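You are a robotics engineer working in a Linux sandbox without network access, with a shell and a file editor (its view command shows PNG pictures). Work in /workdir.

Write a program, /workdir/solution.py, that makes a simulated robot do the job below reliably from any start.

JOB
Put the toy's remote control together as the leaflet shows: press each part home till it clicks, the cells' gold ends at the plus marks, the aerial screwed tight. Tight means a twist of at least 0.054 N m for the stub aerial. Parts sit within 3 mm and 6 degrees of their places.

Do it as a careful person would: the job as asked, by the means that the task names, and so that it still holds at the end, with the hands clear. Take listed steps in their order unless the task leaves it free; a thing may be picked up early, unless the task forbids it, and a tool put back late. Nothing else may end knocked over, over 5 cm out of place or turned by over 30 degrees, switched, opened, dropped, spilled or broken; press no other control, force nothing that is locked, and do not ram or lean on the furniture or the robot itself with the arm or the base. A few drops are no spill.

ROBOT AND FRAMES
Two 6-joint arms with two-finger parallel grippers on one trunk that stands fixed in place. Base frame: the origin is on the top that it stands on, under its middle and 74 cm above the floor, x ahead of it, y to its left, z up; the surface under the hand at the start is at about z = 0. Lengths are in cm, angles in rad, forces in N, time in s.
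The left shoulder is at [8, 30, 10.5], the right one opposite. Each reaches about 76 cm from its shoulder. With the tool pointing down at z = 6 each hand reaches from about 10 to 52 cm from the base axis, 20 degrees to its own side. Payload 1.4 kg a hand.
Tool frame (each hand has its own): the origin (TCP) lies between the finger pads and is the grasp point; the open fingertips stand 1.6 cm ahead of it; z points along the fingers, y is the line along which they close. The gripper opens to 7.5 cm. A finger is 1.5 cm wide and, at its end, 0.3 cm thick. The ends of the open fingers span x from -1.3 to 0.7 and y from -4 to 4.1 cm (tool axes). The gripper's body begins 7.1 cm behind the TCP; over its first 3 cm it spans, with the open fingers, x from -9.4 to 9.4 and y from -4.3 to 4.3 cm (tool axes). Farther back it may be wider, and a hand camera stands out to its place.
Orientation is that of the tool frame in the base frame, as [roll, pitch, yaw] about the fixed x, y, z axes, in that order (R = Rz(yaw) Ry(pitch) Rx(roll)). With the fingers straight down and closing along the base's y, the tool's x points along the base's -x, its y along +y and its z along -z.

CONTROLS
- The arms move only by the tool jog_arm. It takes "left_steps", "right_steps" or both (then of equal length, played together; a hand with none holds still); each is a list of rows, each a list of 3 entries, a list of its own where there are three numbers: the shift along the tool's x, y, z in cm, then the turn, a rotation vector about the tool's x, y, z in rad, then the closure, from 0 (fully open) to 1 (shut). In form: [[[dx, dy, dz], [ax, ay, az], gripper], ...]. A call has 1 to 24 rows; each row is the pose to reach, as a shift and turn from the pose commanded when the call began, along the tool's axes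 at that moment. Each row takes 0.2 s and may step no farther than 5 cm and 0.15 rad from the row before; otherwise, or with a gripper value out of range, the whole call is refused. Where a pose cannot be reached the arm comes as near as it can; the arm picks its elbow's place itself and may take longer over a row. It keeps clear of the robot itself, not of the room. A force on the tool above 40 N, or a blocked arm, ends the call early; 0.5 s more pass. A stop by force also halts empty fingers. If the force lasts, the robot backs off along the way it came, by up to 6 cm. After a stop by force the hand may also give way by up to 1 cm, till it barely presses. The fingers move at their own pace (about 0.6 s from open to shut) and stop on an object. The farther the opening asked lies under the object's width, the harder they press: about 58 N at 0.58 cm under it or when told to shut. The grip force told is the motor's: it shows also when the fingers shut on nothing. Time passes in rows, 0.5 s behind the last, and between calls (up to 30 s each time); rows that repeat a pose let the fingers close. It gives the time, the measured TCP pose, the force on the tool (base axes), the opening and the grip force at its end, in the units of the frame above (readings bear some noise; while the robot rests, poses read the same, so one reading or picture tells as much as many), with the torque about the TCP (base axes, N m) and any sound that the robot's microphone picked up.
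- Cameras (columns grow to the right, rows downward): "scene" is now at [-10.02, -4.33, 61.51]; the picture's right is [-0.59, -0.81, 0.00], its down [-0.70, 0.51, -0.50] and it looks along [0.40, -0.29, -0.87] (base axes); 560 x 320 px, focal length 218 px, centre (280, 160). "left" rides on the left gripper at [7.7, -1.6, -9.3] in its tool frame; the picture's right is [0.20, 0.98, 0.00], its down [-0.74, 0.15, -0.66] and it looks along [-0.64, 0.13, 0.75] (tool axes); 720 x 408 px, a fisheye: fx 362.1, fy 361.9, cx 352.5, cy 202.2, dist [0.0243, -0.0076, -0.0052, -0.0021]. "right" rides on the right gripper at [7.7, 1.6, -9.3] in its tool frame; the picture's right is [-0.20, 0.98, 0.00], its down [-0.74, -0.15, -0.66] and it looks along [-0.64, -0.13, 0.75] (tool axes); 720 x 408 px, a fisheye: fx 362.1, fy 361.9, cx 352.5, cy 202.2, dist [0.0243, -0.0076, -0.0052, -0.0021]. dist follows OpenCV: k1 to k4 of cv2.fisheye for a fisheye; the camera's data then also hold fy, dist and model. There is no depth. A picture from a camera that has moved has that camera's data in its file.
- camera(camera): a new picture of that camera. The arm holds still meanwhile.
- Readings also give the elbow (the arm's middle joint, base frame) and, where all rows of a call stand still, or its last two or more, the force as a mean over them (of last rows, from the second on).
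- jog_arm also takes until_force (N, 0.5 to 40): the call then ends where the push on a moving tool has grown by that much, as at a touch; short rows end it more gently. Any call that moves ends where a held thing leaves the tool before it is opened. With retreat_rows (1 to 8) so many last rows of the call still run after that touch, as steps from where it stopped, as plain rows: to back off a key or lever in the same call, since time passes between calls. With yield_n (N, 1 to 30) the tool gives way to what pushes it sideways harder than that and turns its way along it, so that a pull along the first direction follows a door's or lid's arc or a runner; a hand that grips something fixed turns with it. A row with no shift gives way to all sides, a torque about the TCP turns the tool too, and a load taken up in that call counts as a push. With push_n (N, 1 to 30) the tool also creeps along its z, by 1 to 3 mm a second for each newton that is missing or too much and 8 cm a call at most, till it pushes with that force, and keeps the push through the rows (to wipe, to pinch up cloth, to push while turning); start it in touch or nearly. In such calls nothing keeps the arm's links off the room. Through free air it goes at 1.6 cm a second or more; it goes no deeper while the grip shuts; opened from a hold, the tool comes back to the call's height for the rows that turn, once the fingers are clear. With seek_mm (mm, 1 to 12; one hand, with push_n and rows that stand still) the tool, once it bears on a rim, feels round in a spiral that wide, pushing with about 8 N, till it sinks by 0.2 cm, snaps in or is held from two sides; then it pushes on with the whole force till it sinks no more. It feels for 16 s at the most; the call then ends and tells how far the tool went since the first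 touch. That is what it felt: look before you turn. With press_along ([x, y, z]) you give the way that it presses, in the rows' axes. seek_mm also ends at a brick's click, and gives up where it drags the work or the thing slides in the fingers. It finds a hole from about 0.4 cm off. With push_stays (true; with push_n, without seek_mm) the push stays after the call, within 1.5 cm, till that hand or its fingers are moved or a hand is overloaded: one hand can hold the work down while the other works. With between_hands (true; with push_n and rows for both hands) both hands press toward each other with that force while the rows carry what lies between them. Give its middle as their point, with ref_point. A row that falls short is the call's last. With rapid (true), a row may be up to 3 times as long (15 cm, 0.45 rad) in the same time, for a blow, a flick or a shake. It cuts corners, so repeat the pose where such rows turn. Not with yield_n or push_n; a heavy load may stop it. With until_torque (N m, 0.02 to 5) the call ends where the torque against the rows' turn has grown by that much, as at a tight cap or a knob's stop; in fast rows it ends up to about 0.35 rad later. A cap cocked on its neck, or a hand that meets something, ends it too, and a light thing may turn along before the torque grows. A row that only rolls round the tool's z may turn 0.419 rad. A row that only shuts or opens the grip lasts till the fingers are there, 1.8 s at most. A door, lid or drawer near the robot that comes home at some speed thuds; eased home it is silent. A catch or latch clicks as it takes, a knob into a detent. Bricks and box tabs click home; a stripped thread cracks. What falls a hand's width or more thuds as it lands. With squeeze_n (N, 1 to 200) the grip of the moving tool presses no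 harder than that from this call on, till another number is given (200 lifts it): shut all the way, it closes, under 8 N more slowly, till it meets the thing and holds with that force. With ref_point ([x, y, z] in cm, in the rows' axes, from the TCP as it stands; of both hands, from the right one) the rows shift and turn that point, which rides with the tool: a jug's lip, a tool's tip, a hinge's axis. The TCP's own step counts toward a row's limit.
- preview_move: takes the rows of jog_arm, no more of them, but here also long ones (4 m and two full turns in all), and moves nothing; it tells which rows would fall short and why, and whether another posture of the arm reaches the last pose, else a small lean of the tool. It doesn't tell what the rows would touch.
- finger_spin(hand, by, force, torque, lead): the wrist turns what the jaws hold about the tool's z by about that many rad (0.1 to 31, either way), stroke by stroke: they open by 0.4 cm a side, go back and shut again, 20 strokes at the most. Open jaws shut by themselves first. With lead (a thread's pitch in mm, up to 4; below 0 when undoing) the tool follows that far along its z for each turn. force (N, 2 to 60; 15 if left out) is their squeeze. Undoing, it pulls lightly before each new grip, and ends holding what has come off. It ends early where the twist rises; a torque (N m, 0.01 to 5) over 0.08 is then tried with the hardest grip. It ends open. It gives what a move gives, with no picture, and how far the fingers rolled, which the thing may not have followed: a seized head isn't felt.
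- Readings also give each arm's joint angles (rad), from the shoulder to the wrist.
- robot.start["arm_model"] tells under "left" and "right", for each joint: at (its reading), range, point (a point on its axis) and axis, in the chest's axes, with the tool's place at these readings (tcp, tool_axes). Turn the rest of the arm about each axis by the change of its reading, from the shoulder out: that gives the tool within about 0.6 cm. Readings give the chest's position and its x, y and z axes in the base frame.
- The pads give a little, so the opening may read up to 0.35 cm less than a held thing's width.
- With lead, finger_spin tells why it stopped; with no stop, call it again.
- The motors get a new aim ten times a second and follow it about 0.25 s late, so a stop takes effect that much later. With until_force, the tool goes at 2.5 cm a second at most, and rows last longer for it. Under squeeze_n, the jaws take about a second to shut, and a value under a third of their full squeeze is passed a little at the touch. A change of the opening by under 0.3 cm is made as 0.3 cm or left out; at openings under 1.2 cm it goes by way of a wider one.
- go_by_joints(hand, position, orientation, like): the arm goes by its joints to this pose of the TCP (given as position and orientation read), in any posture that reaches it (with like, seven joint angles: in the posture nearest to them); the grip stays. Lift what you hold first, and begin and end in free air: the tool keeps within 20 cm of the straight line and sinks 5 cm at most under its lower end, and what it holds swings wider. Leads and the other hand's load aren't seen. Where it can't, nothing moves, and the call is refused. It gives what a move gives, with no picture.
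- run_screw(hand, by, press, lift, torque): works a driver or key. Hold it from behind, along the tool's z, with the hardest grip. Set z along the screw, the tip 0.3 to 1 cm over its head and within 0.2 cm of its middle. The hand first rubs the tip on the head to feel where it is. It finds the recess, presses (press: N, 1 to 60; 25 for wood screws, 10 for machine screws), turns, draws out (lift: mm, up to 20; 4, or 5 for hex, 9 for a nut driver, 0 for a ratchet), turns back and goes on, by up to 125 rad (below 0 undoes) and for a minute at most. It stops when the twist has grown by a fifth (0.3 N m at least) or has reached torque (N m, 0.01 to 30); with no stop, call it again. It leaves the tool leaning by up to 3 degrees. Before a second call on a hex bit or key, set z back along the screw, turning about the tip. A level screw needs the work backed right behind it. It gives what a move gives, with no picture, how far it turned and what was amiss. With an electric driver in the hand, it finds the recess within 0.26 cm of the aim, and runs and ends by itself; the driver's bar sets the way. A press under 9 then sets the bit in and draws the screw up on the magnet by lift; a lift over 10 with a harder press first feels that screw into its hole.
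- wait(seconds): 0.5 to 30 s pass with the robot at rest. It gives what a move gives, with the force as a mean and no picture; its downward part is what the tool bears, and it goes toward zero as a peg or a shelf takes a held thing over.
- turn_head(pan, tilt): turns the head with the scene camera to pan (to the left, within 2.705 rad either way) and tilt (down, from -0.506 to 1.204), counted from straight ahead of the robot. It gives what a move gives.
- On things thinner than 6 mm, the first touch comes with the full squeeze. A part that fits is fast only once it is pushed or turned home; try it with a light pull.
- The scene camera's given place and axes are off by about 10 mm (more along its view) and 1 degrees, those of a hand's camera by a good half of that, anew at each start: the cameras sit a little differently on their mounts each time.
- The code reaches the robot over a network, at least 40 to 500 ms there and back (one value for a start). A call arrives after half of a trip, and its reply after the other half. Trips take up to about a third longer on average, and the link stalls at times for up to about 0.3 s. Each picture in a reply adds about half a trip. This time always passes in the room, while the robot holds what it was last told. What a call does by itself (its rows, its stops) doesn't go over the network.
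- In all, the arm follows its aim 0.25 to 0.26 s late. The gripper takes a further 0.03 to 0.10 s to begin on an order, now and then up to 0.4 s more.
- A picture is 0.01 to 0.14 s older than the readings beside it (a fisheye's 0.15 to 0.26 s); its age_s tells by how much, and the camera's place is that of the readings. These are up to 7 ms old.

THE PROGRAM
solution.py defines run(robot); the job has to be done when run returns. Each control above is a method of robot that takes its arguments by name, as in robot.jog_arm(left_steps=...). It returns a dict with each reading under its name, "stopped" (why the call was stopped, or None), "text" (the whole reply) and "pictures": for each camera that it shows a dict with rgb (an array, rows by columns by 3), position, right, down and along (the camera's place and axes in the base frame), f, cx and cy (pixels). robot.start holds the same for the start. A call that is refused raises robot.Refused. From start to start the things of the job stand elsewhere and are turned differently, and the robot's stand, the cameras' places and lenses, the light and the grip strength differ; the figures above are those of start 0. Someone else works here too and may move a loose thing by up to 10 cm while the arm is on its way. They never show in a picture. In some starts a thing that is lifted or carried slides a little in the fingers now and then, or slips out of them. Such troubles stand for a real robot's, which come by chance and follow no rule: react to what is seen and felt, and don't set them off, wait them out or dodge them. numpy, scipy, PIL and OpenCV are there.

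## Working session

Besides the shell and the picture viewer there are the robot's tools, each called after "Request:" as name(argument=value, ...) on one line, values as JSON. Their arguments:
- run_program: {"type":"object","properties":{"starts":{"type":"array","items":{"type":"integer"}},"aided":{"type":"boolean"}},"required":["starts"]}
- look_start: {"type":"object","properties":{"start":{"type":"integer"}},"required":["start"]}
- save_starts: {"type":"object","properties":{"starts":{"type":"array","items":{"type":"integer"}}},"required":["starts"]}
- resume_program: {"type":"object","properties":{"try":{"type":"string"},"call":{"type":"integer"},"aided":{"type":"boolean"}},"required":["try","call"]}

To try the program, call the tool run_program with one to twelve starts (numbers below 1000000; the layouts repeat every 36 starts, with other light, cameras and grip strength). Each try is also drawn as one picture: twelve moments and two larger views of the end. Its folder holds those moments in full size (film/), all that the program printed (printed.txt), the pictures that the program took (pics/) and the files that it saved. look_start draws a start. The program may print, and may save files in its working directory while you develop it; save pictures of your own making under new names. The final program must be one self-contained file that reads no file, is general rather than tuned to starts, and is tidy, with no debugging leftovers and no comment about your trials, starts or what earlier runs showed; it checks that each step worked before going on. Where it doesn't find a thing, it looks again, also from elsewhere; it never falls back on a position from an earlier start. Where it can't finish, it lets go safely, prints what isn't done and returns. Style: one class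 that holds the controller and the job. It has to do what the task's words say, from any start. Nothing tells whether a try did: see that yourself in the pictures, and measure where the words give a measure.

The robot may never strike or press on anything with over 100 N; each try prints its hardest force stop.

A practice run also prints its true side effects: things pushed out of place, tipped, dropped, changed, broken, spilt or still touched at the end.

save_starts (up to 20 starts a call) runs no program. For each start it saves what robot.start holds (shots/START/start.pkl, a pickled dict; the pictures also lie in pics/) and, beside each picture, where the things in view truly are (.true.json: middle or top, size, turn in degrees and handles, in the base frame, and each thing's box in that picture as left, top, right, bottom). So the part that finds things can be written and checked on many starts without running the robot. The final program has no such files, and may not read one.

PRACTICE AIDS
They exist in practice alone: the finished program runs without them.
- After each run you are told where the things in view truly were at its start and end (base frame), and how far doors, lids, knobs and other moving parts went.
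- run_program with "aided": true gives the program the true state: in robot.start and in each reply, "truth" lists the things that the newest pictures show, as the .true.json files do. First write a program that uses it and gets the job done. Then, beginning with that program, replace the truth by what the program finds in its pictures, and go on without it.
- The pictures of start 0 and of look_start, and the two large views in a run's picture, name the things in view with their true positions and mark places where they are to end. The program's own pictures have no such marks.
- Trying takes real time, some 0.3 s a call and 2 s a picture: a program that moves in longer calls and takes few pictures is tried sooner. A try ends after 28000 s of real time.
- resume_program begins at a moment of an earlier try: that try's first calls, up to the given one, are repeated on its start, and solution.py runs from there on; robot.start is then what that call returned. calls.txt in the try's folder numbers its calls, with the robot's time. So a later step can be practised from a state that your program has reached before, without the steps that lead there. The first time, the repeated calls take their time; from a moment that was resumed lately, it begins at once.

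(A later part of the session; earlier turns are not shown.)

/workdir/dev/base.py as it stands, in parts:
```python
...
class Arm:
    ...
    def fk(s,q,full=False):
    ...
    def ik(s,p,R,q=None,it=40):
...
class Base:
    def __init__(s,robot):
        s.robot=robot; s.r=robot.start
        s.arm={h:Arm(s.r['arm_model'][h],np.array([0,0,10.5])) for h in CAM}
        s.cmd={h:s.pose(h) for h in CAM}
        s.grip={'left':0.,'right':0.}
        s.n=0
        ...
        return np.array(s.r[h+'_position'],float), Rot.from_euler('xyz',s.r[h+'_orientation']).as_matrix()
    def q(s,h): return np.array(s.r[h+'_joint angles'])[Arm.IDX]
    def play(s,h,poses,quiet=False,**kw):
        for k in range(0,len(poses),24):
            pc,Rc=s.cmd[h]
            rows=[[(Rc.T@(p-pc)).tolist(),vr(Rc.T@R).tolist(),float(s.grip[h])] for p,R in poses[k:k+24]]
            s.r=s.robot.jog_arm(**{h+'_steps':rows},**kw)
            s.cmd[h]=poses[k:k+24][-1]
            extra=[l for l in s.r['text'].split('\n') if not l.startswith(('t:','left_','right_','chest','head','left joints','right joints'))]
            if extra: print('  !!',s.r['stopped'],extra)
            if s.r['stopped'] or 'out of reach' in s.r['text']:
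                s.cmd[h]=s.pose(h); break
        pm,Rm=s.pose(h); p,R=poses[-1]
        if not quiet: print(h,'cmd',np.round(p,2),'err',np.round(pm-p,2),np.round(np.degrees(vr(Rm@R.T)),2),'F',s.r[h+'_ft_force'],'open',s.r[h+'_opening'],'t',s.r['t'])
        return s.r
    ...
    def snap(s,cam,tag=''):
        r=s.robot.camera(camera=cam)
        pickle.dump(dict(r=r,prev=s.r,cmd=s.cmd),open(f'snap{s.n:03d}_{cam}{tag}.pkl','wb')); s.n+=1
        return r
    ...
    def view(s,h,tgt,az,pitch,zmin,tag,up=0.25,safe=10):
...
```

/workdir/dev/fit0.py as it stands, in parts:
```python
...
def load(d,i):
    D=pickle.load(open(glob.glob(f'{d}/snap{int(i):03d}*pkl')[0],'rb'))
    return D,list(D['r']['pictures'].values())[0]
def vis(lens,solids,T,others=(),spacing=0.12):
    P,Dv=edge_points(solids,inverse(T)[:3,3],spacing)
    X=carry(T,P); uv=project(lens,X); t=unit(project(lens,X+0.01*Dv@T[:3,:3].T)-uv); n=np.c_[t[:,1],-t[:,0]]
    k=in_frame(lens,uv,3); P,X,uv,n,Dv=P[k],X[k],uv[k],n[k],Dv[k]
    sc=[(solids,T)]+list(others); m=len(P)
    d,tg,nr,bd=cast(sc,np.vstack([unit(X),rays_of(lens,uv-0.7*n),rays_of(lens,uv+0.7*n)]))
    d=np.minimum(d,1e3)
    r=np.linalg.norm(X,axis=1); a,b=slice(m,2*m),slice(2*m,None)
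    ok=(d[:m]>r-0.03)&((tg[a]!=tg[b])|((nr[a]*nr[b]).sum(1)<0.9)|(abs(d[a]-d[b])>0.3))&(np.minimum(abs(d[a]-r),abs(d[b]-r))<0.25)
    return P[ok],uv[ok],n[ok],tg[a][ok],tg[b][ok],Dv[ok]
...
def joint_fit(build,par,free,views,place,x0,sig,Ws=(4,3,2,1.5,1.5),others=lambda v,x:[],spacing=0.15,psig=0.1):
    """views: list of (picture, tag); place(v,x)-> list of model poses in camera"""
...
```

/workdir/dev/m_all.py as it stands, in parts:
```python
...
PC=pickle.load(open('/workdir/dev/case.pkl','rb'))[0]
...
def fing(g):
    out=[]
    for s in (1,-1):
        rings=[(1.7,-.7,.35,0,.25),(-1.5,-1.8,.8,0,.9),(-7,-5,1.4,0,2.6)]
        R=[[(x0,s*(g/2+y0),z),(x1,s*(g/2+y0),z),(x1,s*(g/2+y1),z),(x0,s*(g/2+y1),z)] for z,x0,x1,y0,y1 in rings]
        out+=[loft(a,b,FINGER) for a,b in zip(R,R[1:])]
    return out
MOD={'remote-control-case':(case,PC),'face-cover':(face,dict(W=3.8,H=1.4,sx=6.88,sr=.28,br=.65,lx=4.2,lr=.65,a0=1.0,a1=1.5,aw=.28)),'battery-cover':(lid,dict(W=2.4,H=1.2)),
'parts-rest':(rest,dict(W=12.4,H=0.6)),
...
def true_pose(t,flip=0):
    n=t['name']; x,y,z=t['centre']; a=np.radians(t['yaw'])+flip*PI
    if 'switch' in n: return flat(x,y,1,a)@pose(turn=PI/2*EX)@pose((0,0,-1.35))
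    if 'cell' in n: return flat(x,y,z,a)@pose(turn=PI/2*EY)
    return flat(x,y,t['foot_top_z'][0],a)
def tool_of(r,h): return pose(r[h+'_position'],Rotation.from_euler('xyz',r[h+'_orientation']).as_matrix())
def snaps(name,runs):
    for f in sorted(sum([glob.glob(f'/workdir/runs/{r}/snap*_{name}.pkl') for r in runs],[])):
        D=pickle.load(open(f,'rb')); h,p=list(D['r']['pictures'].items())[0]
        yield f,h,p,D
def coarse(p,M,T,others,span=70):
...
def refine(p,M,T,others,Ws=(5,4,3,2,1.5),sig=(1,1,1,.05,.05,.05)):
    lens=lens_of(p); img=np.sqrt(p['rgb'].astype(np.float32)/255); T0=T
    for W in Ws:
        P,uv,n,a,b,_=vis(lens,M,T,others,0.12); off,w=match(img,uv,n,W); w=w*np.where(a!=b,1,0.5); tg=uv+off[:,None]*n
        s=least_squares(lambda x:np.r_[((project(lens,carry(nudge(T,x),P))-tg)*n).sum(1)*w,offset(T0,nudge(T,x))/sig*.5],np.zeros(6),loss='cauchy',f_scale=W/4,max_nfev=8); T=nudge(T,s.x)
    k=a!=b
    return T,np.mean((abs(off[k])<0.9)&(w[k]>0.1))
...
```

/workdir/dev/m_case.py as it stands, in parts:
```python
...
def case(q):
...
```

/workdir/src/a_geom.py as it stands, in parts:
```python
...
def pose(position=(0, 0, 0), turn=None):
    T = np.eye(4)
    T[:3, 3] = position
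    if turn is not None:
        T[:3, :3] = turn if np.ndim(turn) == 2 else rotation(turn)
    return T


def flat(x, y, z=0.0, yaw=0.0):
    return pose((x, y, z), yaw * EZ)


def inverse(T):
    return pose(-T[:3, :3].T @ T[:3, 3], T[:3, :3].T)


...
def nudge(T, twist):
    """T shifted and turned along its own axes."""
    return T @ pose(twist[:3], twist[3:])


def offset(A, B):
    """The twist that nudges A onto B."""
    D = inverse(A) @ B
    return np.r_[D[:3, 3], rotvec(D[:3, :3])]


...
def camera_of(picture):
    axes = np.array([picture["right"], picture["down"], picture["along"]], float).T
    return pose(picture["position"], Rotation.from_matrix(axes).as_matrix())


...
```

View /workdir/pics/ref_lever-switch.png

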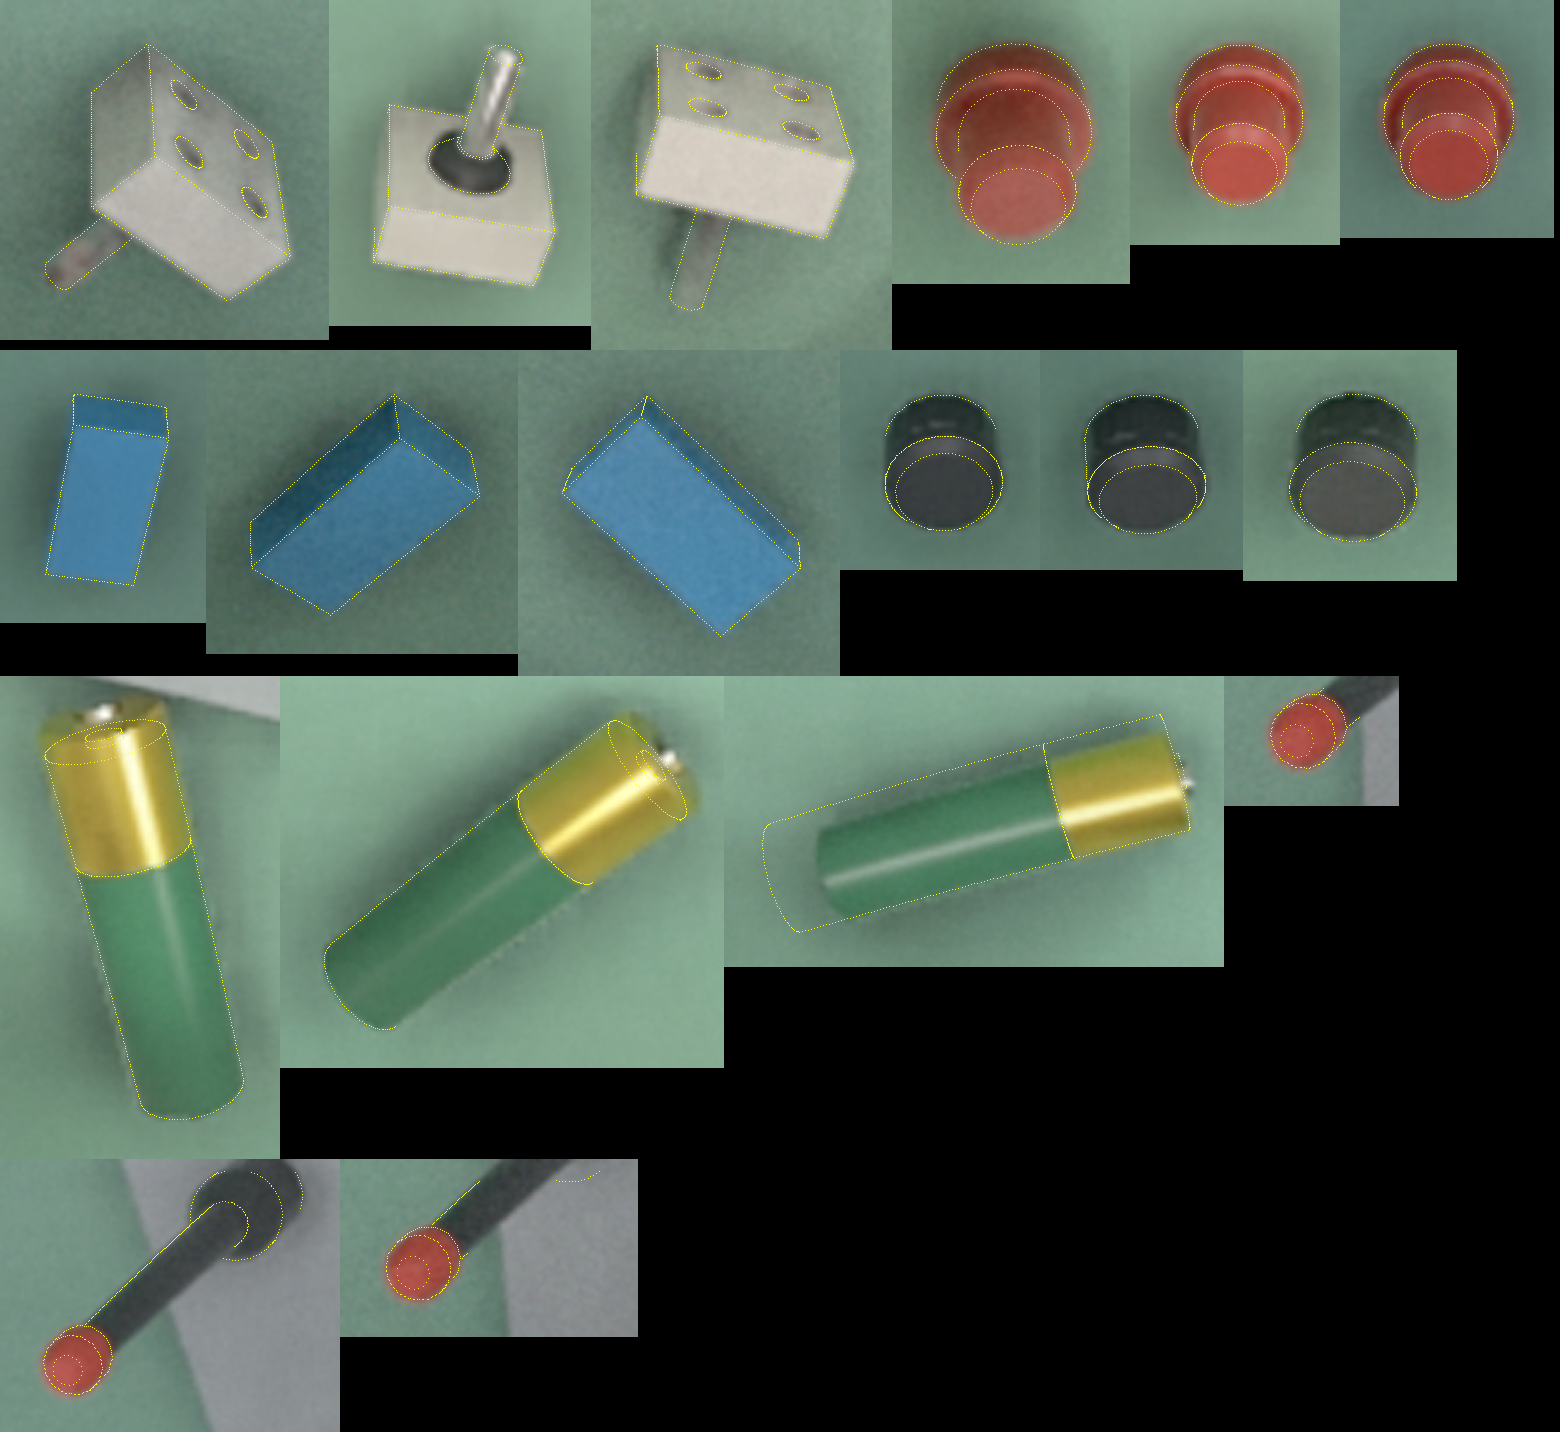

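View /workdir/pics/ref_circuit-board.png

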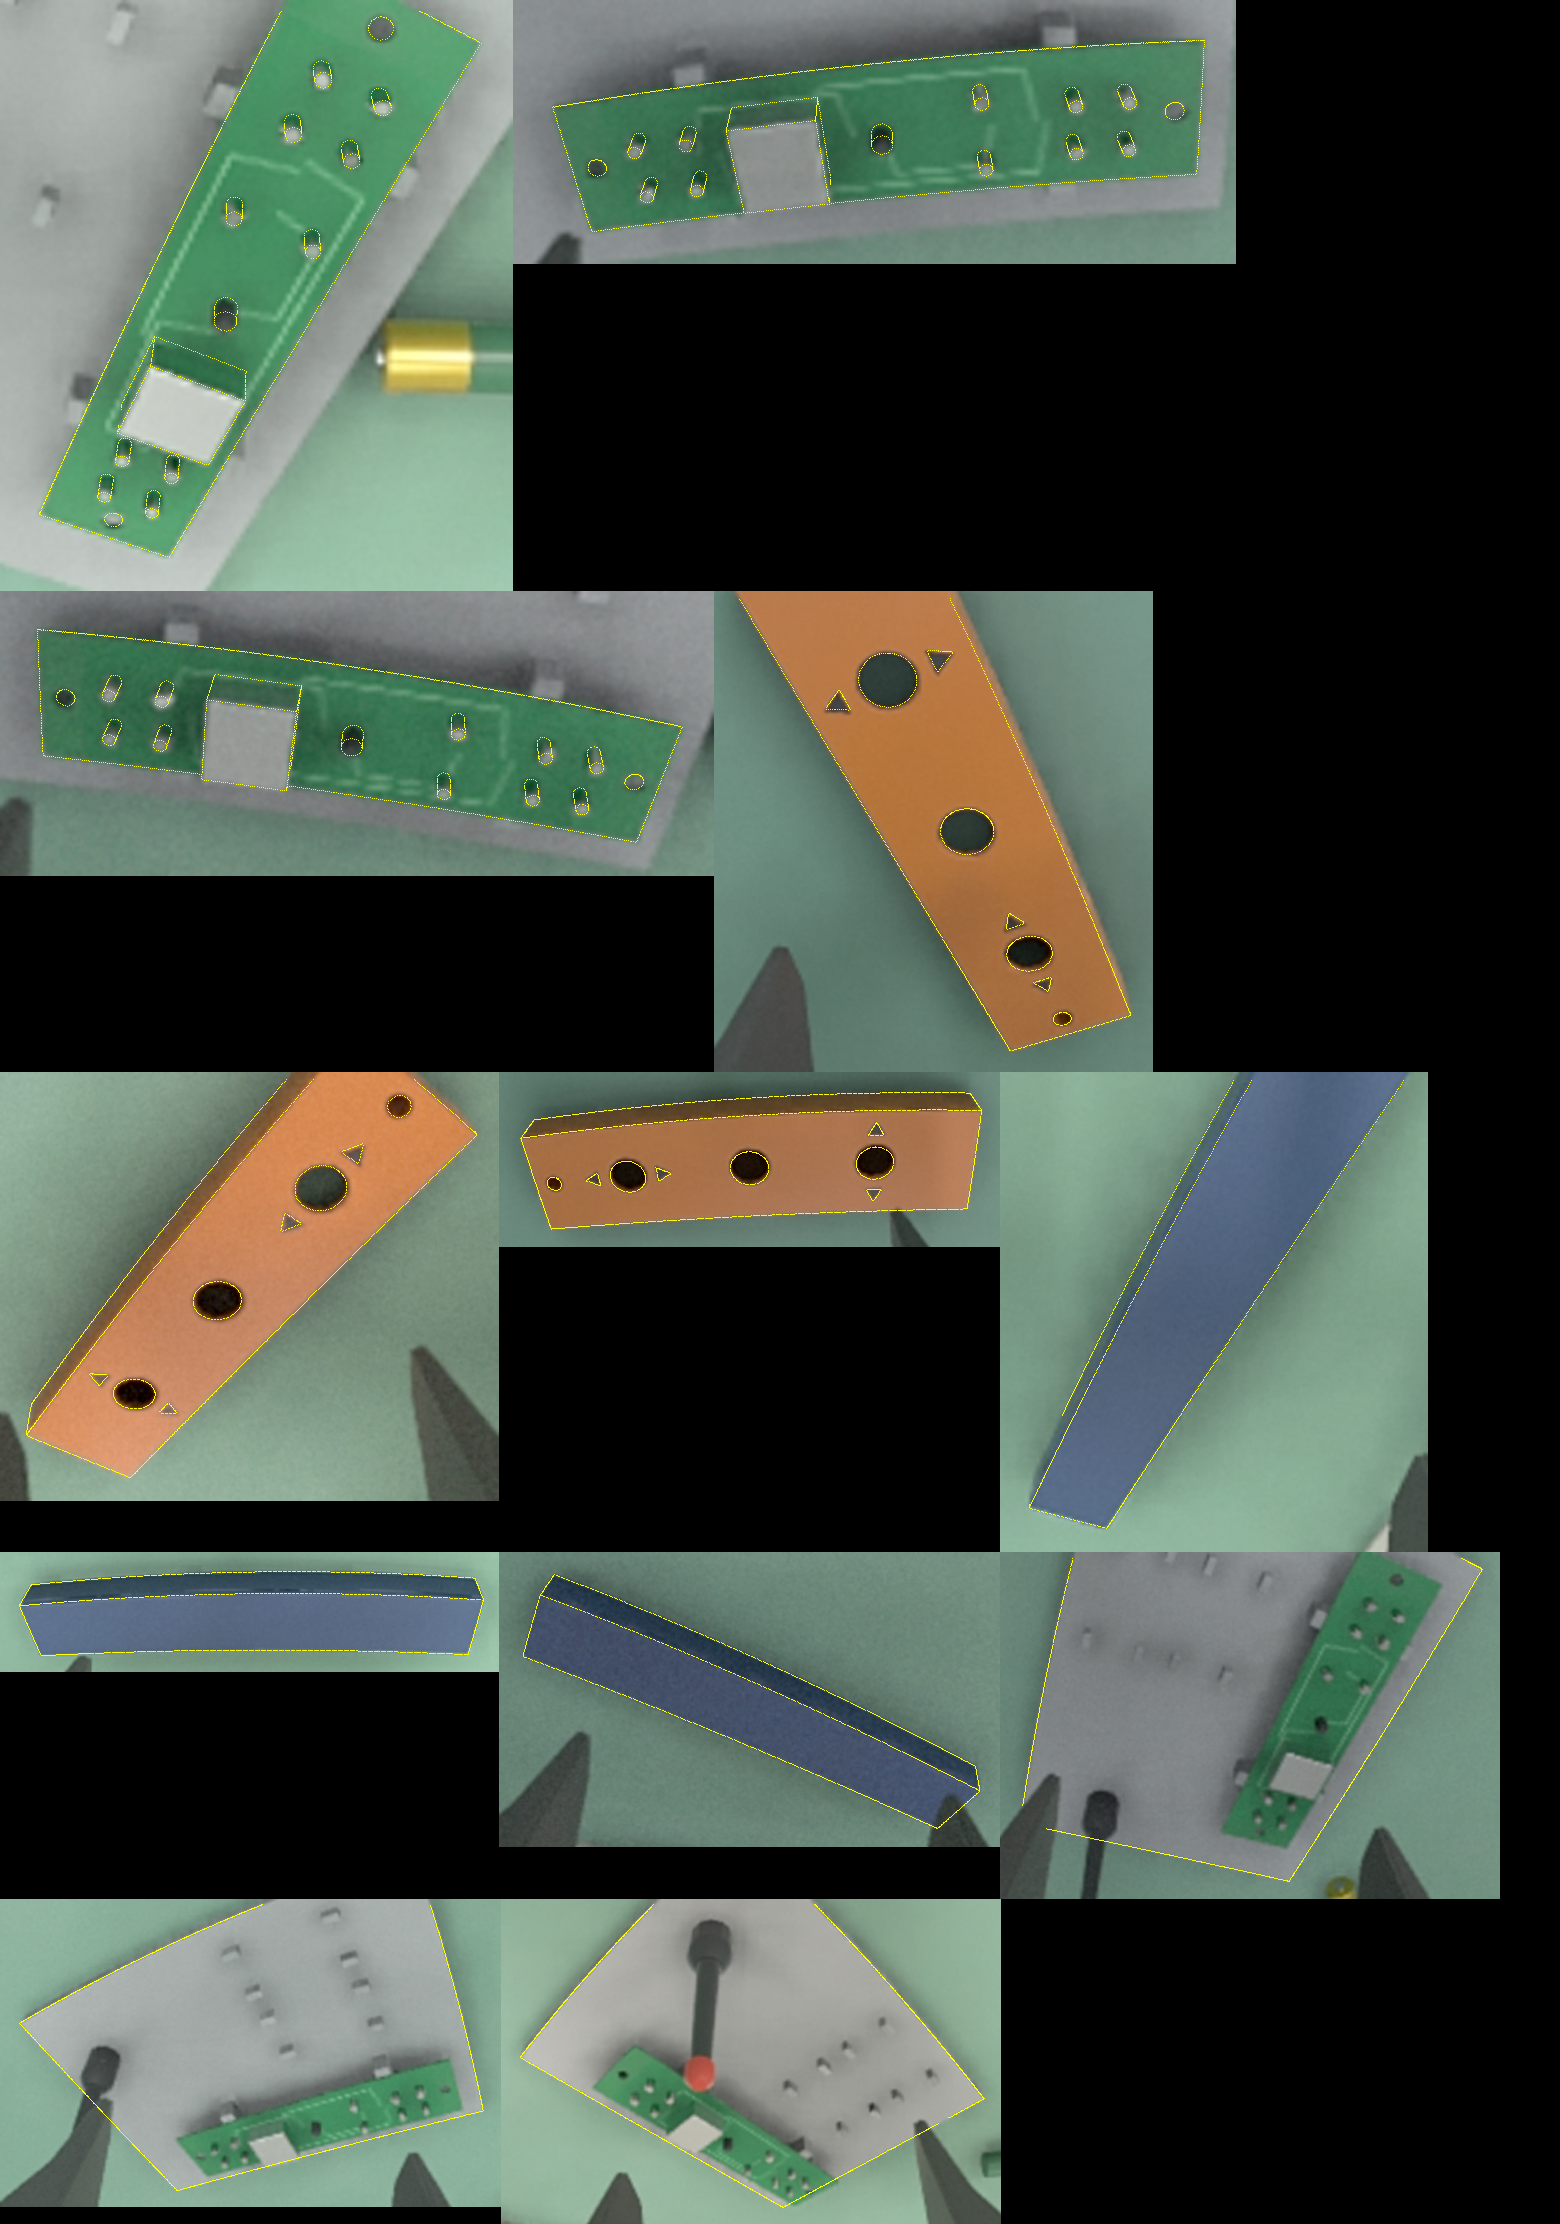

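```bash
cd /workdir; sed -i 's/&(np.minimum(abs(d\[a\]-r),abs(d\[b\]-r))<0.25)/\&((bd[a]==0)|(bd[b]==0))/; s/ok=(d\[:m\]>r-0.03)/ok=(d[:m]>r-0.03-0.17*(nr[:m].any(1)\&(abs((nr[:m]*unit(X)).sum(1))<0.2)))/' dev/fit0.py; grep -n "ok=" dev/fit0.py
cat > dev/m_case2.py <<'EOF'
exec(open("/workdir/dev/m_all.py").read().rsplit("if __name__",1)[0])
R=pickle.load(open('dev/fit_remote-control-case.pkl','rb')); R=[r for r in R if r['q']>0.82][int(sys.argv[1])::4]
Ds=[pickle.load(open(r['f'],'rb')) for r in R]; views=[D['r']['pictures'][r['h']] for D,r in zip(Ds,R)]
fg=[[(fing(7.5),inverse(camera_of(p))@tool_of(D['prev'],r['h']))] for p,D,r in zip(views,Ds,R)]
place=lambda v,x:[nudge(R[v]['T'],x[6*v:6*v+6])]
par,x=joint_fit(case,PC,list(PC),views,place,np.zeros(6*len(R)),np.tile([1,1,1,.03,.03,.03],len(R)),Ws=(2,1.5,1.5),others=lambda v,x:fg[v],spacing=0.2)
EOF
export OMP_NUM_THREADS=1; python3 dev/m_case2.py 0 & python3 dev/m_case2.py 1; wait
```

```text
16:    ok=(d[:m]>r-0.03-0.17*(nr[:m].any(1)&(abs((nr[:m]*unit(X)).sum(1))<0.2)))&((tg[a]!=tg[b])|((nr[a]*nr[b]).sum(1)<0.9)|(abs(d[a]-d[b])>0.3))&((bd[a]==0)|(bd[b]==0))
W 2 mad 0.261 16613
W 1.5 mad 0.246 16277
W 1.5 mad 0.246 16269
{'W': 6.196, 'H': 1.146, 'ledge': 6.221, 'wall': 0.235, 'floor': 0.258, 'dy': -0.726, 'dw': 0.252, 'dH': 1.143, 'yb': 1.152, 'yc': -1.905, 'postx': 5.619, 'postr': 0.4, 'postH': 1.19, 'pinr': 0.182, 'pinH': 1.701, 'midr': 0.295, 'pegx': 6.875, 'pegr': 0.203, 'pegH': 1.627, 'studr': 0.202, 'studH': 3.404, 'tabx': 5.611, 'tabl': 0.557, 'tabw': 0.976, 'tabH': 1.603, 'tabT': 1.74, 's1': 0.994, 's2': 4.611, 'sl': 0.433, 'sH': 0.647, 'sT': 1.162, 'sw': 0.266, 'labx': 2.802, 'labl': 3.038, 'labw': 1.249, 'plusx': 0.989, 'plusl': 0.795, 'plusw': 0.18, 'minl': 0.495}
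W 2 mad 0.271 16648
W 1.5 mad 0.255 16324
W 1.5 mad 0.255 16345
{'W': 6.198, 'H': 1.14, 'ledge': 6.228, 'wall': 0.235, 'floor': 0.262, 'dy': -0.729, 'dw': 0.256, 'dH': 1.143, 'yb': 1.15, 'yc': -1.906, 'postx': 5.625, 'postr': 0.4, 'postH': 1.183, 'pinr': 0.177, 'pinH': 1.705, 'midr': 0.292, 'pegx': 6.864, 'pegr': 0.2, 'pegH': 1.599, 'studr': 0.2, 'studH': 3.364, 'tabx': 5.608, 'tabl': 0.537, 'tabw': 1.001, 'tabH': 1.591, 'tabT': 1.741, 's1': 0.998, 's2': 4.606, 'sl': 0.437, 'sH': 0.655, 'sT': 1.156, 'sw': 0.265, 'labx': 2.804, 'labl': 3.041, 'labw': 1.243, 'plusx': 0.995, 'plusl': 0.797, 'plusw': 0.183, 'minl': 0.52}
```

```bash
cd /workdir; cat > dev/fkerr.py <<'EOF'
exec(open("/workdir/dev/m_all.py").read().rsplit("if __name__",1)[0])
sys.path.insert(0,'/workdir/dev'); from kin import Arm
A=[]
for n,qm in (('remote-control-case',.82),('face-cover',.72),('battery-cover',.92),('circuit-board',.7)):
    for r in pickle.load(open(f'dev/fit_{n}.pkl','rb')):
        if r['q']<qm: continue
        D=pickle.load(open(r['f'],'rb')); h=r['h']; p=D['r']['pictures'][h]; tool=tool_of(D['prev'],h)
        if 'board' in n: r['true']=r['true']@pose((0,0,0.0))
        r.update(n=n,s=int(r['f'].split('start')[1].split('/')[0]),tool=tool,mount=inverse(tool)@camera_of(p),q6=np.array(D['prev'][h+'_joint angles'])[Arm.IDX],cam=camera_of(p)); A.append(r)
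pickle.dump(A,open('dev/fkdata.pkl','wb'))
print(len(A))
SG={'remote-control-case':[.02,.02,.03,.003,.003,.002],'face-cover':[.03,.03,.04,.008,.005,.002],'battery-cover':[.04,.04,.05,.02,.005,.002],'circuit-board':[.03,.03,.05,.008,.005,.002]}
for s in (3,6,21,25,32,35):
  st=pickle.load(open(f'shots/{s}/start.pkl','rb'))
  for h in ('right','left'):
    G=[r for r in A if r['s']==s and r['h']==h]
    if len(G)<7: continue
    arm=Arm(st['arm_model'][h],np.array([0,0,10.5])); names=sorted({r['n'] for r in G})
    def true_tool(r,dq):
        a=pose(*arm.fk(r['q6'])); b=pose(*arm.fk(r['q6']+dq)); return b@inverse(a)@r['tool']
    def res(x,raw=False):
        o=[]
        for r in G:
            k=names.index(r['n']); cam=nudge(true_tool(r,x[:6])@r['mount'],x[6:12])
            e=offset(r['true']@flat(*x[12+3*k:14+3*k],0,x[14+3*k]),cam@r['T']); o.append(e if raw else e/np.hypot(SG[r['n']],[.05,.05,.05,.003,.003,.003]))
        if raw: return np.array(o)
        return np.concatenate(o+[x[:6]/.04,x[6:12]/[.5,.5,.8,.012,.012,.012],x[12:]/np.tile([.03,.03,.005],len(names))])
    z=least_squares(res,np.zeros(12+3*len(names)),loss='soft_l1'); e=res(z.x,True)
    print(s,h,len(G),'dq',np.degrees(z.x[:6]).round(1),'mount',z.x[6:9].round(2),np.degrees(z.x[9:12]).round(1),'rms',e[:,:3].std(0).round(2),np.degrees(e[:,3:].std(0)).round(2))
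EOF
python3 dev/fkerr.py
```

```text
119
3 right 15 dq [ 0.2 -0.   0.4 -0.1  1.6  0.9] mount [-0.05  0.01 -0.29] [-0.   0.1  0.3] rms [0.21 0.08 0.19] [0.38 1.06 0.26]
3 left 9 dq [ 1.8  0.  -0.4 -1.3  1.5  2. ] mount [-0.15 -0.21 -0.71] [-1.4  0.7  0.3] rms [0.05 0.16 0.21] [0.91 0.73 0.21]
6 right 8 dq [ 0.9 -0.6  0.9 -1.7  0.1 -0.1] mount [ 0.1   0.47 -0.91] [-1.1 -0.5 -0.5] rms [0.05 0.07 0.12] [0.86 0.12 0.14]
21 right 12 dq [ 0.6 -1.   1.8 -2.  -0.1  0.6] mount [ 0.35  0.16 -1.21] [ 0.2  0.1 -0. ] rms [0.06 0.07 0.14] [0.84 0.52 0.21]
21 left 14 dq [-0.4  0.6  0.9 -0.6 -1.1  0.4] mount [ 0.33  0.82 -0.45] [-0.6 -0.  -0.2] rms [0.12 0.04 0.25] [0.68 0.75 0.49]
25 right 8 dq [ 0.1 -0.6 -0.1  0.1 -0.2 -4.2] mount [-0.18  0.04  0.04] [-0.1 -0.1 -0.3] rms [0.11 0.12 0.19] [0.71 0.79 0.44]
25 left 15 dq [-0.6  0.6  0.7  0.1  0.8  1.7] mount [ 0.53  0.25 -0.98] [-0.2 -0.2 -0.8] rms [0.05 0.07 0.16] [0.75 0.35 0.16]
32 right 11 dq [-0.1 -0.8  2.  -2.6 -1.6 -2. ] mount [ 0.54  0.19 -1.02] [-0.4  0.  -0.5] rms [0.33 0.03 0.17] [0.42 0.49 0.38]
35 left 15 dq [-0.1  0.3  0.4 -0.4 -0.  -0.3] mount [-0.15  0.06  0.99] [-0.   0.3  0.3] rms [0.13 0.05 0.16] [0.69 0.44 0.15]
```

```bash
cd /workdir; cat dev/base.py > solution.py; cat >> solution.py <<'EOF'

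def run(robot):
    b=Base(robot); h='right'; A=b.arm[h]
    c=np.array([t for t in robot.start['truth'] if 'case' in t['name']][0]['centre'])
    yaw=np.radians([t for t in robot.start['truth'] if 'case' in t['name']][0]['yaw'])
    a0=np.arctan2(c[1]+30,c[0]-6)
    az=yaw+np.pi/2; az=a0+(az-a0+np.pi/2)%np.pi-np.pi/2
    b.view(h,c,az,0,6,'x',safe=10.5,up=0.2)
    q0=A.ik(*b.cmd[h],b.q(h))[0]
    for j in range(6):
        for d in (0.5,1,2,1.5,1,0.5,0,-1,-2,-1.5,-1,-0.5,0):
            q=q0.copy(); q[j]+=np.radians(d)*(2 if j>2 else 1)
            b.play(h,[A.fk(q)]*2,quiet=True); b.snap(h,'_sweep')
    rng=np.random.default_rng(0)
    for mode in ('plain','dither','plain','dither'):
        E=[]
        for k in range(6):
            q=q0+rng.normal(0,0.03,6)
            if mode=='plain': b.play(h,[A.fk(q)]*3,quiet=True)
            else: b.play(h,[A.fk(q)]*2+[A.fk(q+(-1)**(i//2)*0.02*(1-(i//2)/10)*np.array([1,.7,-1,1,1,1])) for i in range(20)]+[A.fk(q)]*2,quiet=True)
            E.append(np.degrees(A.ik(*b.pose(h),q)[0]-q))
        print(mode,np.mean(E,0).round(2),np.std(E,0).round(2))
EOF
sed -i 's/if not quiet: print(h/if 0: print(h/' solution.py
cat > dev/sweep.py <<'EOF'
exec(open("/workdir/dev/m_all.py").read().rsplit("if __name__",1)[0])
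sys.path.insert(0,'/workdir/dev'); from kin import Arm
run=sys.argv[1]; s=int(run.split('start')[1]); st=pickle.load(open(f'shots/{s}/start.pkl','rb')); arm=Arm(st['arm_model']['right'],np.array([0,0,10.5]))
M=case(PC); out=[]; prev=None
for f,h,p,D in snaps('sweep',[run]):
    C=camera_of(p); tool=tool_of(D['prev'],h); fg=[(fing(7.5),inverse(C)@tool)]
    W=true_pose([t for t in D['r']['truth'] if 'case' in t['name']][0])
    T=coarse(p,M,inverse(C)@W,fg)[1] if prev is None else inverse(C)@prev
    T,q=refine(p,M,T,fg,Ws=(5,4,3,2,1.5,1.5)); prev=C@T
    qr=arm.ik(tool[:3,3],tool[:3,:3],np.array(D['prev']['right_joint angles'])[Arm.IDX])[0]; qc=arm.ik(*D['cmd'][h],qr)[0]
    out.append(dict(T=T,q=q,qr=qr,qc=qc,W=W,mount=inverse(tool)@C,q3=np.array(D['prev']['right_joint angles'])[Arm.IDX]))
pickle.dump(out,open(f'dev/sweep_{s}.pkl','wb'))
np.set_printoptions(linewidth=200,suppress=True)
for j in range(6):
    G=out[13*j:13*j+13]; cam=[g['W']@inverse(g['T']) for g in G]; P,A=arm.fk(G[0]['qr'],True)[2:]
    # true joint change from the case's shift in the picture
    tj=[]
    for g,c in zip(G,cam):
        def f(d):
            q=g['qr'].copy(); q[j]+=d[0]
            pred=inverse(pose(*arm.fk(q))@g['mount'])@pose(*arm.fk(G[0]['qr']))@g['mount']@G[0]['T']
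            return offset(pred,g['T'])*[1,1,.3,2,2,5]
        tj.append(least_squares(f,[0.]).x[0])
    print(j,'read-cmd',np.degrees([g['qr'][j]-g['qc'][j] for g in G]).round(2)); print('  true-read',np.degrees(tj).round(2),'q',min(g['q'] for g in G).round(2))
EOF
```

```text
(no output)
```

Request:
run_program(starts=[3,21], aided=true)

```text
start 3: the program ran to its end; ended at 216 s after 183 calls; force stops 0; side effects: none; picture: runs/009_start3/film.png
truly, at the start (base frame, cm): remote control case middle [28.4, -9.0, 1.7], turned 103.0 degrees; horn button middle [35.4, -23.2, 0.9], turned 109.0 degrees; battery cell middle [33.7, 15.8, 0.7], turned 147.0 degrees; battery cell middle [45.8, 15.3, 0.7], turned 71.0 degrees; circuit board middle [23.7, 23.2, 2.0], turned -69.0 degrees; lever switch middle [29.7, -21.1, 1.0], turned -51.0 degrees; lever switch middle [21.8, 2.4, 1.0], turned -39.0 degrees; radio module middle [36.7, -27.6, 0.5], turned -155.0 degrees; face cover middle [25.3, -36.3, 0.7], turned 93.0 degrees; stub aerial middle [20.3, 14.6, 4.2], turned -69.0 degrees; battery cover middle [39.6, -8.9, 0.6], turned 66.0 degrees; parts rest middle [21.1, 21.1, 0.8], turned -69.0 degrees; remote control leaflet middle [61.0, -0.7, 13.3], turned -89.0 degrees; core pin holder middle [31.0, 71.5, 1.0], turned -90.0 degrees
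truly, at the end (base frame, cm): remote control case middle [32.2, -1.8, 1.7], turned 108.0 degrees; horn button middle [35.4, -23.2, 0.9], turned 109.0 degrees; battery cell middle [33.7, 15.8, 0.7], turned 147.0 degrees; battery cell middle [45.8, 15.3, 0.7], turned 71.0 degrees; circuit board middle [23.7, 23.2, 2.0], turned -69.0 degrees; lever switch middle [29.7, -21.1, 1.0], turned -51.0 degrees; lever switch middle [21.8, 2.4, 1.0], turned -39.0 degrees; radio module middle [36.7, -27.6, 0.5], turned -155.0 degrees; face cover middle [25.3, -36.3, 0.7], turned 93.0 degrees; lever knob middle [20.9, -14.3, 0.6], turned -11.0 degrees; stub aerial middle [20.3, 14.6, 4.2], turned -69.0 degrees; battery cover middle [39.6, -8.9, 0.6], turned 66.0 degrees; parts rest middle [21.1, 21.1, 0.8], turned -69.0 degrees; remote control leaflet middle [61.0, -0.7, 13.3], turned -89.0 degrees; core pin holder middle [31.0, 71.5, 1.0], turned -90.0 degrees
plain [-0.18  0.44 -0.31 -0.05 -0.05 -0.11] [0.2  0.32 0.12 0.42 0.13 0.2 ]
dither [ 0.01  0.13 -0.1  -0.02 -0.05  0.04] [0.09 0.12 0.2  0.12 0.13 0.05]
plain [-0.03  0.07 -0.04  0.04 -0.02  0.08] [0.26 0.31 0.39 0.2  0.22 0.13]
dither [ 0.01  0.13 -0.16  0.03 -0.02 -0.04] [0.08 0.07 0.12 0.16 0.04 0.07]

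start 21: the program ran to its end; ended at 190 s after 183 calls; force stops 0; side effects: none; picture: runs/009_start21/film.png
truly, at the start (base frame, cm): remote control case middle [19.9, -3.0, 1.7], turned 104.0 degrees; horn button middle [24.1, -41.9, 0.9], turned 22.0 degrees; battery cell middle [23.8, 32.0, 0.7], turned 5.0 degrees; battery cell middle [16.3, 16.6, 0.7], turned -86.0 degrees; circuit board middle [32.7, 20.0, 2.0], turned -90.0 degrees; lever switch middle [18.0, -19.3, 1.0], turned -115.0 degrees; lever switch middle [29.6, -9.3, 1.0], turned -160.0 degrees; radio module middle [25.8, -16.1, 0.5], turned 62.0 degrees; face cover middle [40.4, -31.8, 0.7], turned -4.0 degrees; lever knob middle [22.4, -22.7, 0.6], turned -48.0 degrees; lever knob middle [24.3, -31.2, 0.6], turned 77.0 degrees; stub aerial middle [26.5, 13.2, 4.2], turned -90.0 degrees; battery cover middle [41.7, 2.2, 0.6], turned 75.0 degrees; parts rest middle [29.5, 19.0, 0.8], turned -90.0 degrees; remote control leaflet middle [60.8, -5.5, 13.3], turned -87.0 degrees; core pin holder middle [31.0, 71.5, 1.0], turned -90.0 degrees
truly, at the end (base frame, cm): remote control case middle [19.9, -3.0, 1.7], turned 104.0 degrees; horn button middle [24.1, -41.9, 0.9], turned 22.0 degrees; battery cell middle [23.8, 32.0, 0.7], turned 5.0 degrees; battery cell middle [16.3, 16.6, 0.7], turned -86.0 degrees; circuit board middle [32.7, 20.0, 2.0], turned -90.0 degrees; lever switch middle [18.0, -19.3, 1.0], turned -115.0 degrees; lever switch middle [29.6, -9.3, 1.0], turned -160.0 degrees; radio module middle [25.8, -16.1, 0.5], turned 62.0 degrees; face cover middle [40.4, -31.8, 0.7], turned -4.0 degrees; lever knob middle [22.4, -22.7, 0.6], turned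 -48.0 degrees; lever knob middle [24.3, -31.2, 0.6], turned 77.0 degrees; stub aerial middle [26.5, 13.2, 4.2], turned -90.0 degrees; battery cover middle [41.7, 2.2, 0.6], turned 75.0 degrees; parts rest middle [29.5, 19.0, 0.8], turned -90.0 degrees; remote control leaflet middle [60.8, -5.5, 13.3], turned -87.0 degrees; core pin holder middle [31.0, 71.5, 1.0], turned -90.0 degrees
plain [-0.23 -0.13  0.4  -0.15 -0.09 -0.29] [0.18 0.3  0.17 0.17 0.28 0.28]
dither [-0.12 -0.15  0.32 -0.19 -0.06 -0.13] [0.02 0.11 0.13 0.11 0.1  0.08]
plain [-0.01 -0.13  0.34 -0.15 -0.   -0.03] [0.15 0.24 0.37 0.39 0.24 0.19]
dither [-0.12 -0.17  0.32 -0.1   0.02 -0.14] [0.04 0.1  0.16 0.07 0.04 0.08]
```

```bash
cd /workdir; export OMP_NUM_THREADS=1; python3 dev/sweep.py 009_start3 > /tmp/a & python3 dev/sweep.py 009_start21 > /tmp/b; wait; cat /tmp/a /tmp/b
```

```text
0 read-cmd [ 0.25  0.02  0.03  0.36  0.38  0.23  0.26  0.14  0.25 -0.01 -0.11 -0.04 -0.24]
  true-read [ 0.   -0.05  0.12  0.23  0.22  0.27  0.24  0.27  0.26  0.03  0.   -0.01 -0.03] q 0.79
1 read-cmd [-0.12 -0.15 -0.3   0.19  0.31  0.32  0.49  0.23  0.57  0.08 -0.07 -0.28 -0.23]
  true-read [ 0.   -0.26 -0.33 -0.33 -0.27 -0.2  -0.21 -0.09 -0.01 -0.04  0.01 -0.08 -0.09] q 0.77
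2 read-cmd [-0.11 -0.2  -0.47 -0.01  0.07  0.22  0.24  0.37  0.5  -0.03 -0.46 -0.24 -0.59]
  true-read [ 0.    0.05 -0.12 -0.08 -0.01 -0.02 -0.03  0.    0.08  0.08  0.06  0.06  0.01] q 0.79
3 read-cmd [-0.43 -0.05 -0.02  0.39  0.18  0.27  0.4   0.39  0.22 -0.33 -0.55 -0.52 -0.31]
  true-read [ 0.   -0.1  -0.25  0.    0.1  -0.01  0.07  0.14  0.08  0.08  0.03 -0.    0.08] q 0.77
4 read-cmd [-0.23 -0.43 -0.18  0.11  0.39  0.18  0.49  0.28  0.31 -0.16 -0.29 -0.03 -0.34]
  true-read [ 0.   -0.08 -0.09  0.05  0.22  0.07  0.09  0.15  0.17 -0.07 -0.05  0.07 -0.01] q 0.78
5 read-cmd [-0.4  -0.   -0.39  0.18  0.24  0.28  0.01  0.3   0.34 -0.15 -0.12 -0.42 -0.03]
  true-read [0.   0.52 0.1  0.14 0.05 0.34 0.31 0.43 0.14 0.49 0.17 0.21 0.61] q 0.75
0 read-cmd [-0.13 -0.18 -0.18  0.24  0.1   0.13  0.09  0.    0.11 -0.2  -0.2  -0.25 -0.4 ]
  true-read [ 0.   -0.07  0.13  0.2   0.22  0.22  0.19  0.19  0.14 -0.05 -0.15 -0.08 -0.08] q 0.82
1 read-cmd [-0.41 -0.22 -0.17  0.26  0.57  0.11  0.35  0.28  0.32 -0.25 -0.39 -0.35 -0.92]
  true-read [ 0.   -0.2  -0.16 -0.08  0.04 -0.02  0.08  0.08  0.06  0.04  0.1  -0.07  0.07] q 0.85
2 read-cmd [ 0.03  0.21  0.35  0.5   0.31  0.26  0.29  0.42  0.57  0.04  0.17  0.18 -0.11]
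  true-read [ 0.   -0.07 -0.05 -0.05 -0.02 -0.01 -0.02  0.02  0.05  0.04  0.04  0.01 -0.01] q 0.83
3 read-cmd [-0.01 -0.13 -0.28  0.18  0.23  0.13  0.11  0.29  0.14 -0.22 -0.21  0.01 -0.21]
  true-read [ 0.   -0.05 -0.17 -0.05 -0.05  0.01  0.06  0.15  0.24  0.18  0.22  0.12  0.05] q 0.8
4 read-cmd [-0.29 -0.39 -0.33  0.15  0.26  0.36  0.52  0.28 -0.03 -0.3  -0.33 -0.31 -0.3 ]
  true-read [ 0.   -0.05 -0.16  0.14  0.09  0.07  0.16  0.14  0.2   0.14  0.27  0.03  0.06] q 0.83
5 read-cmd [-0.14 -0.56 -0.51  0.1  -0.06 -0.04  0.01  0.2   0.11 -0.6  -0.43 -0.66 -0.33]
  true-read [ 0.    0.1   0.42  0.16  0.29  0.31  0.29  0.13  0.01 -0.05  0.26  0.09 -0.02] q 0.83
```

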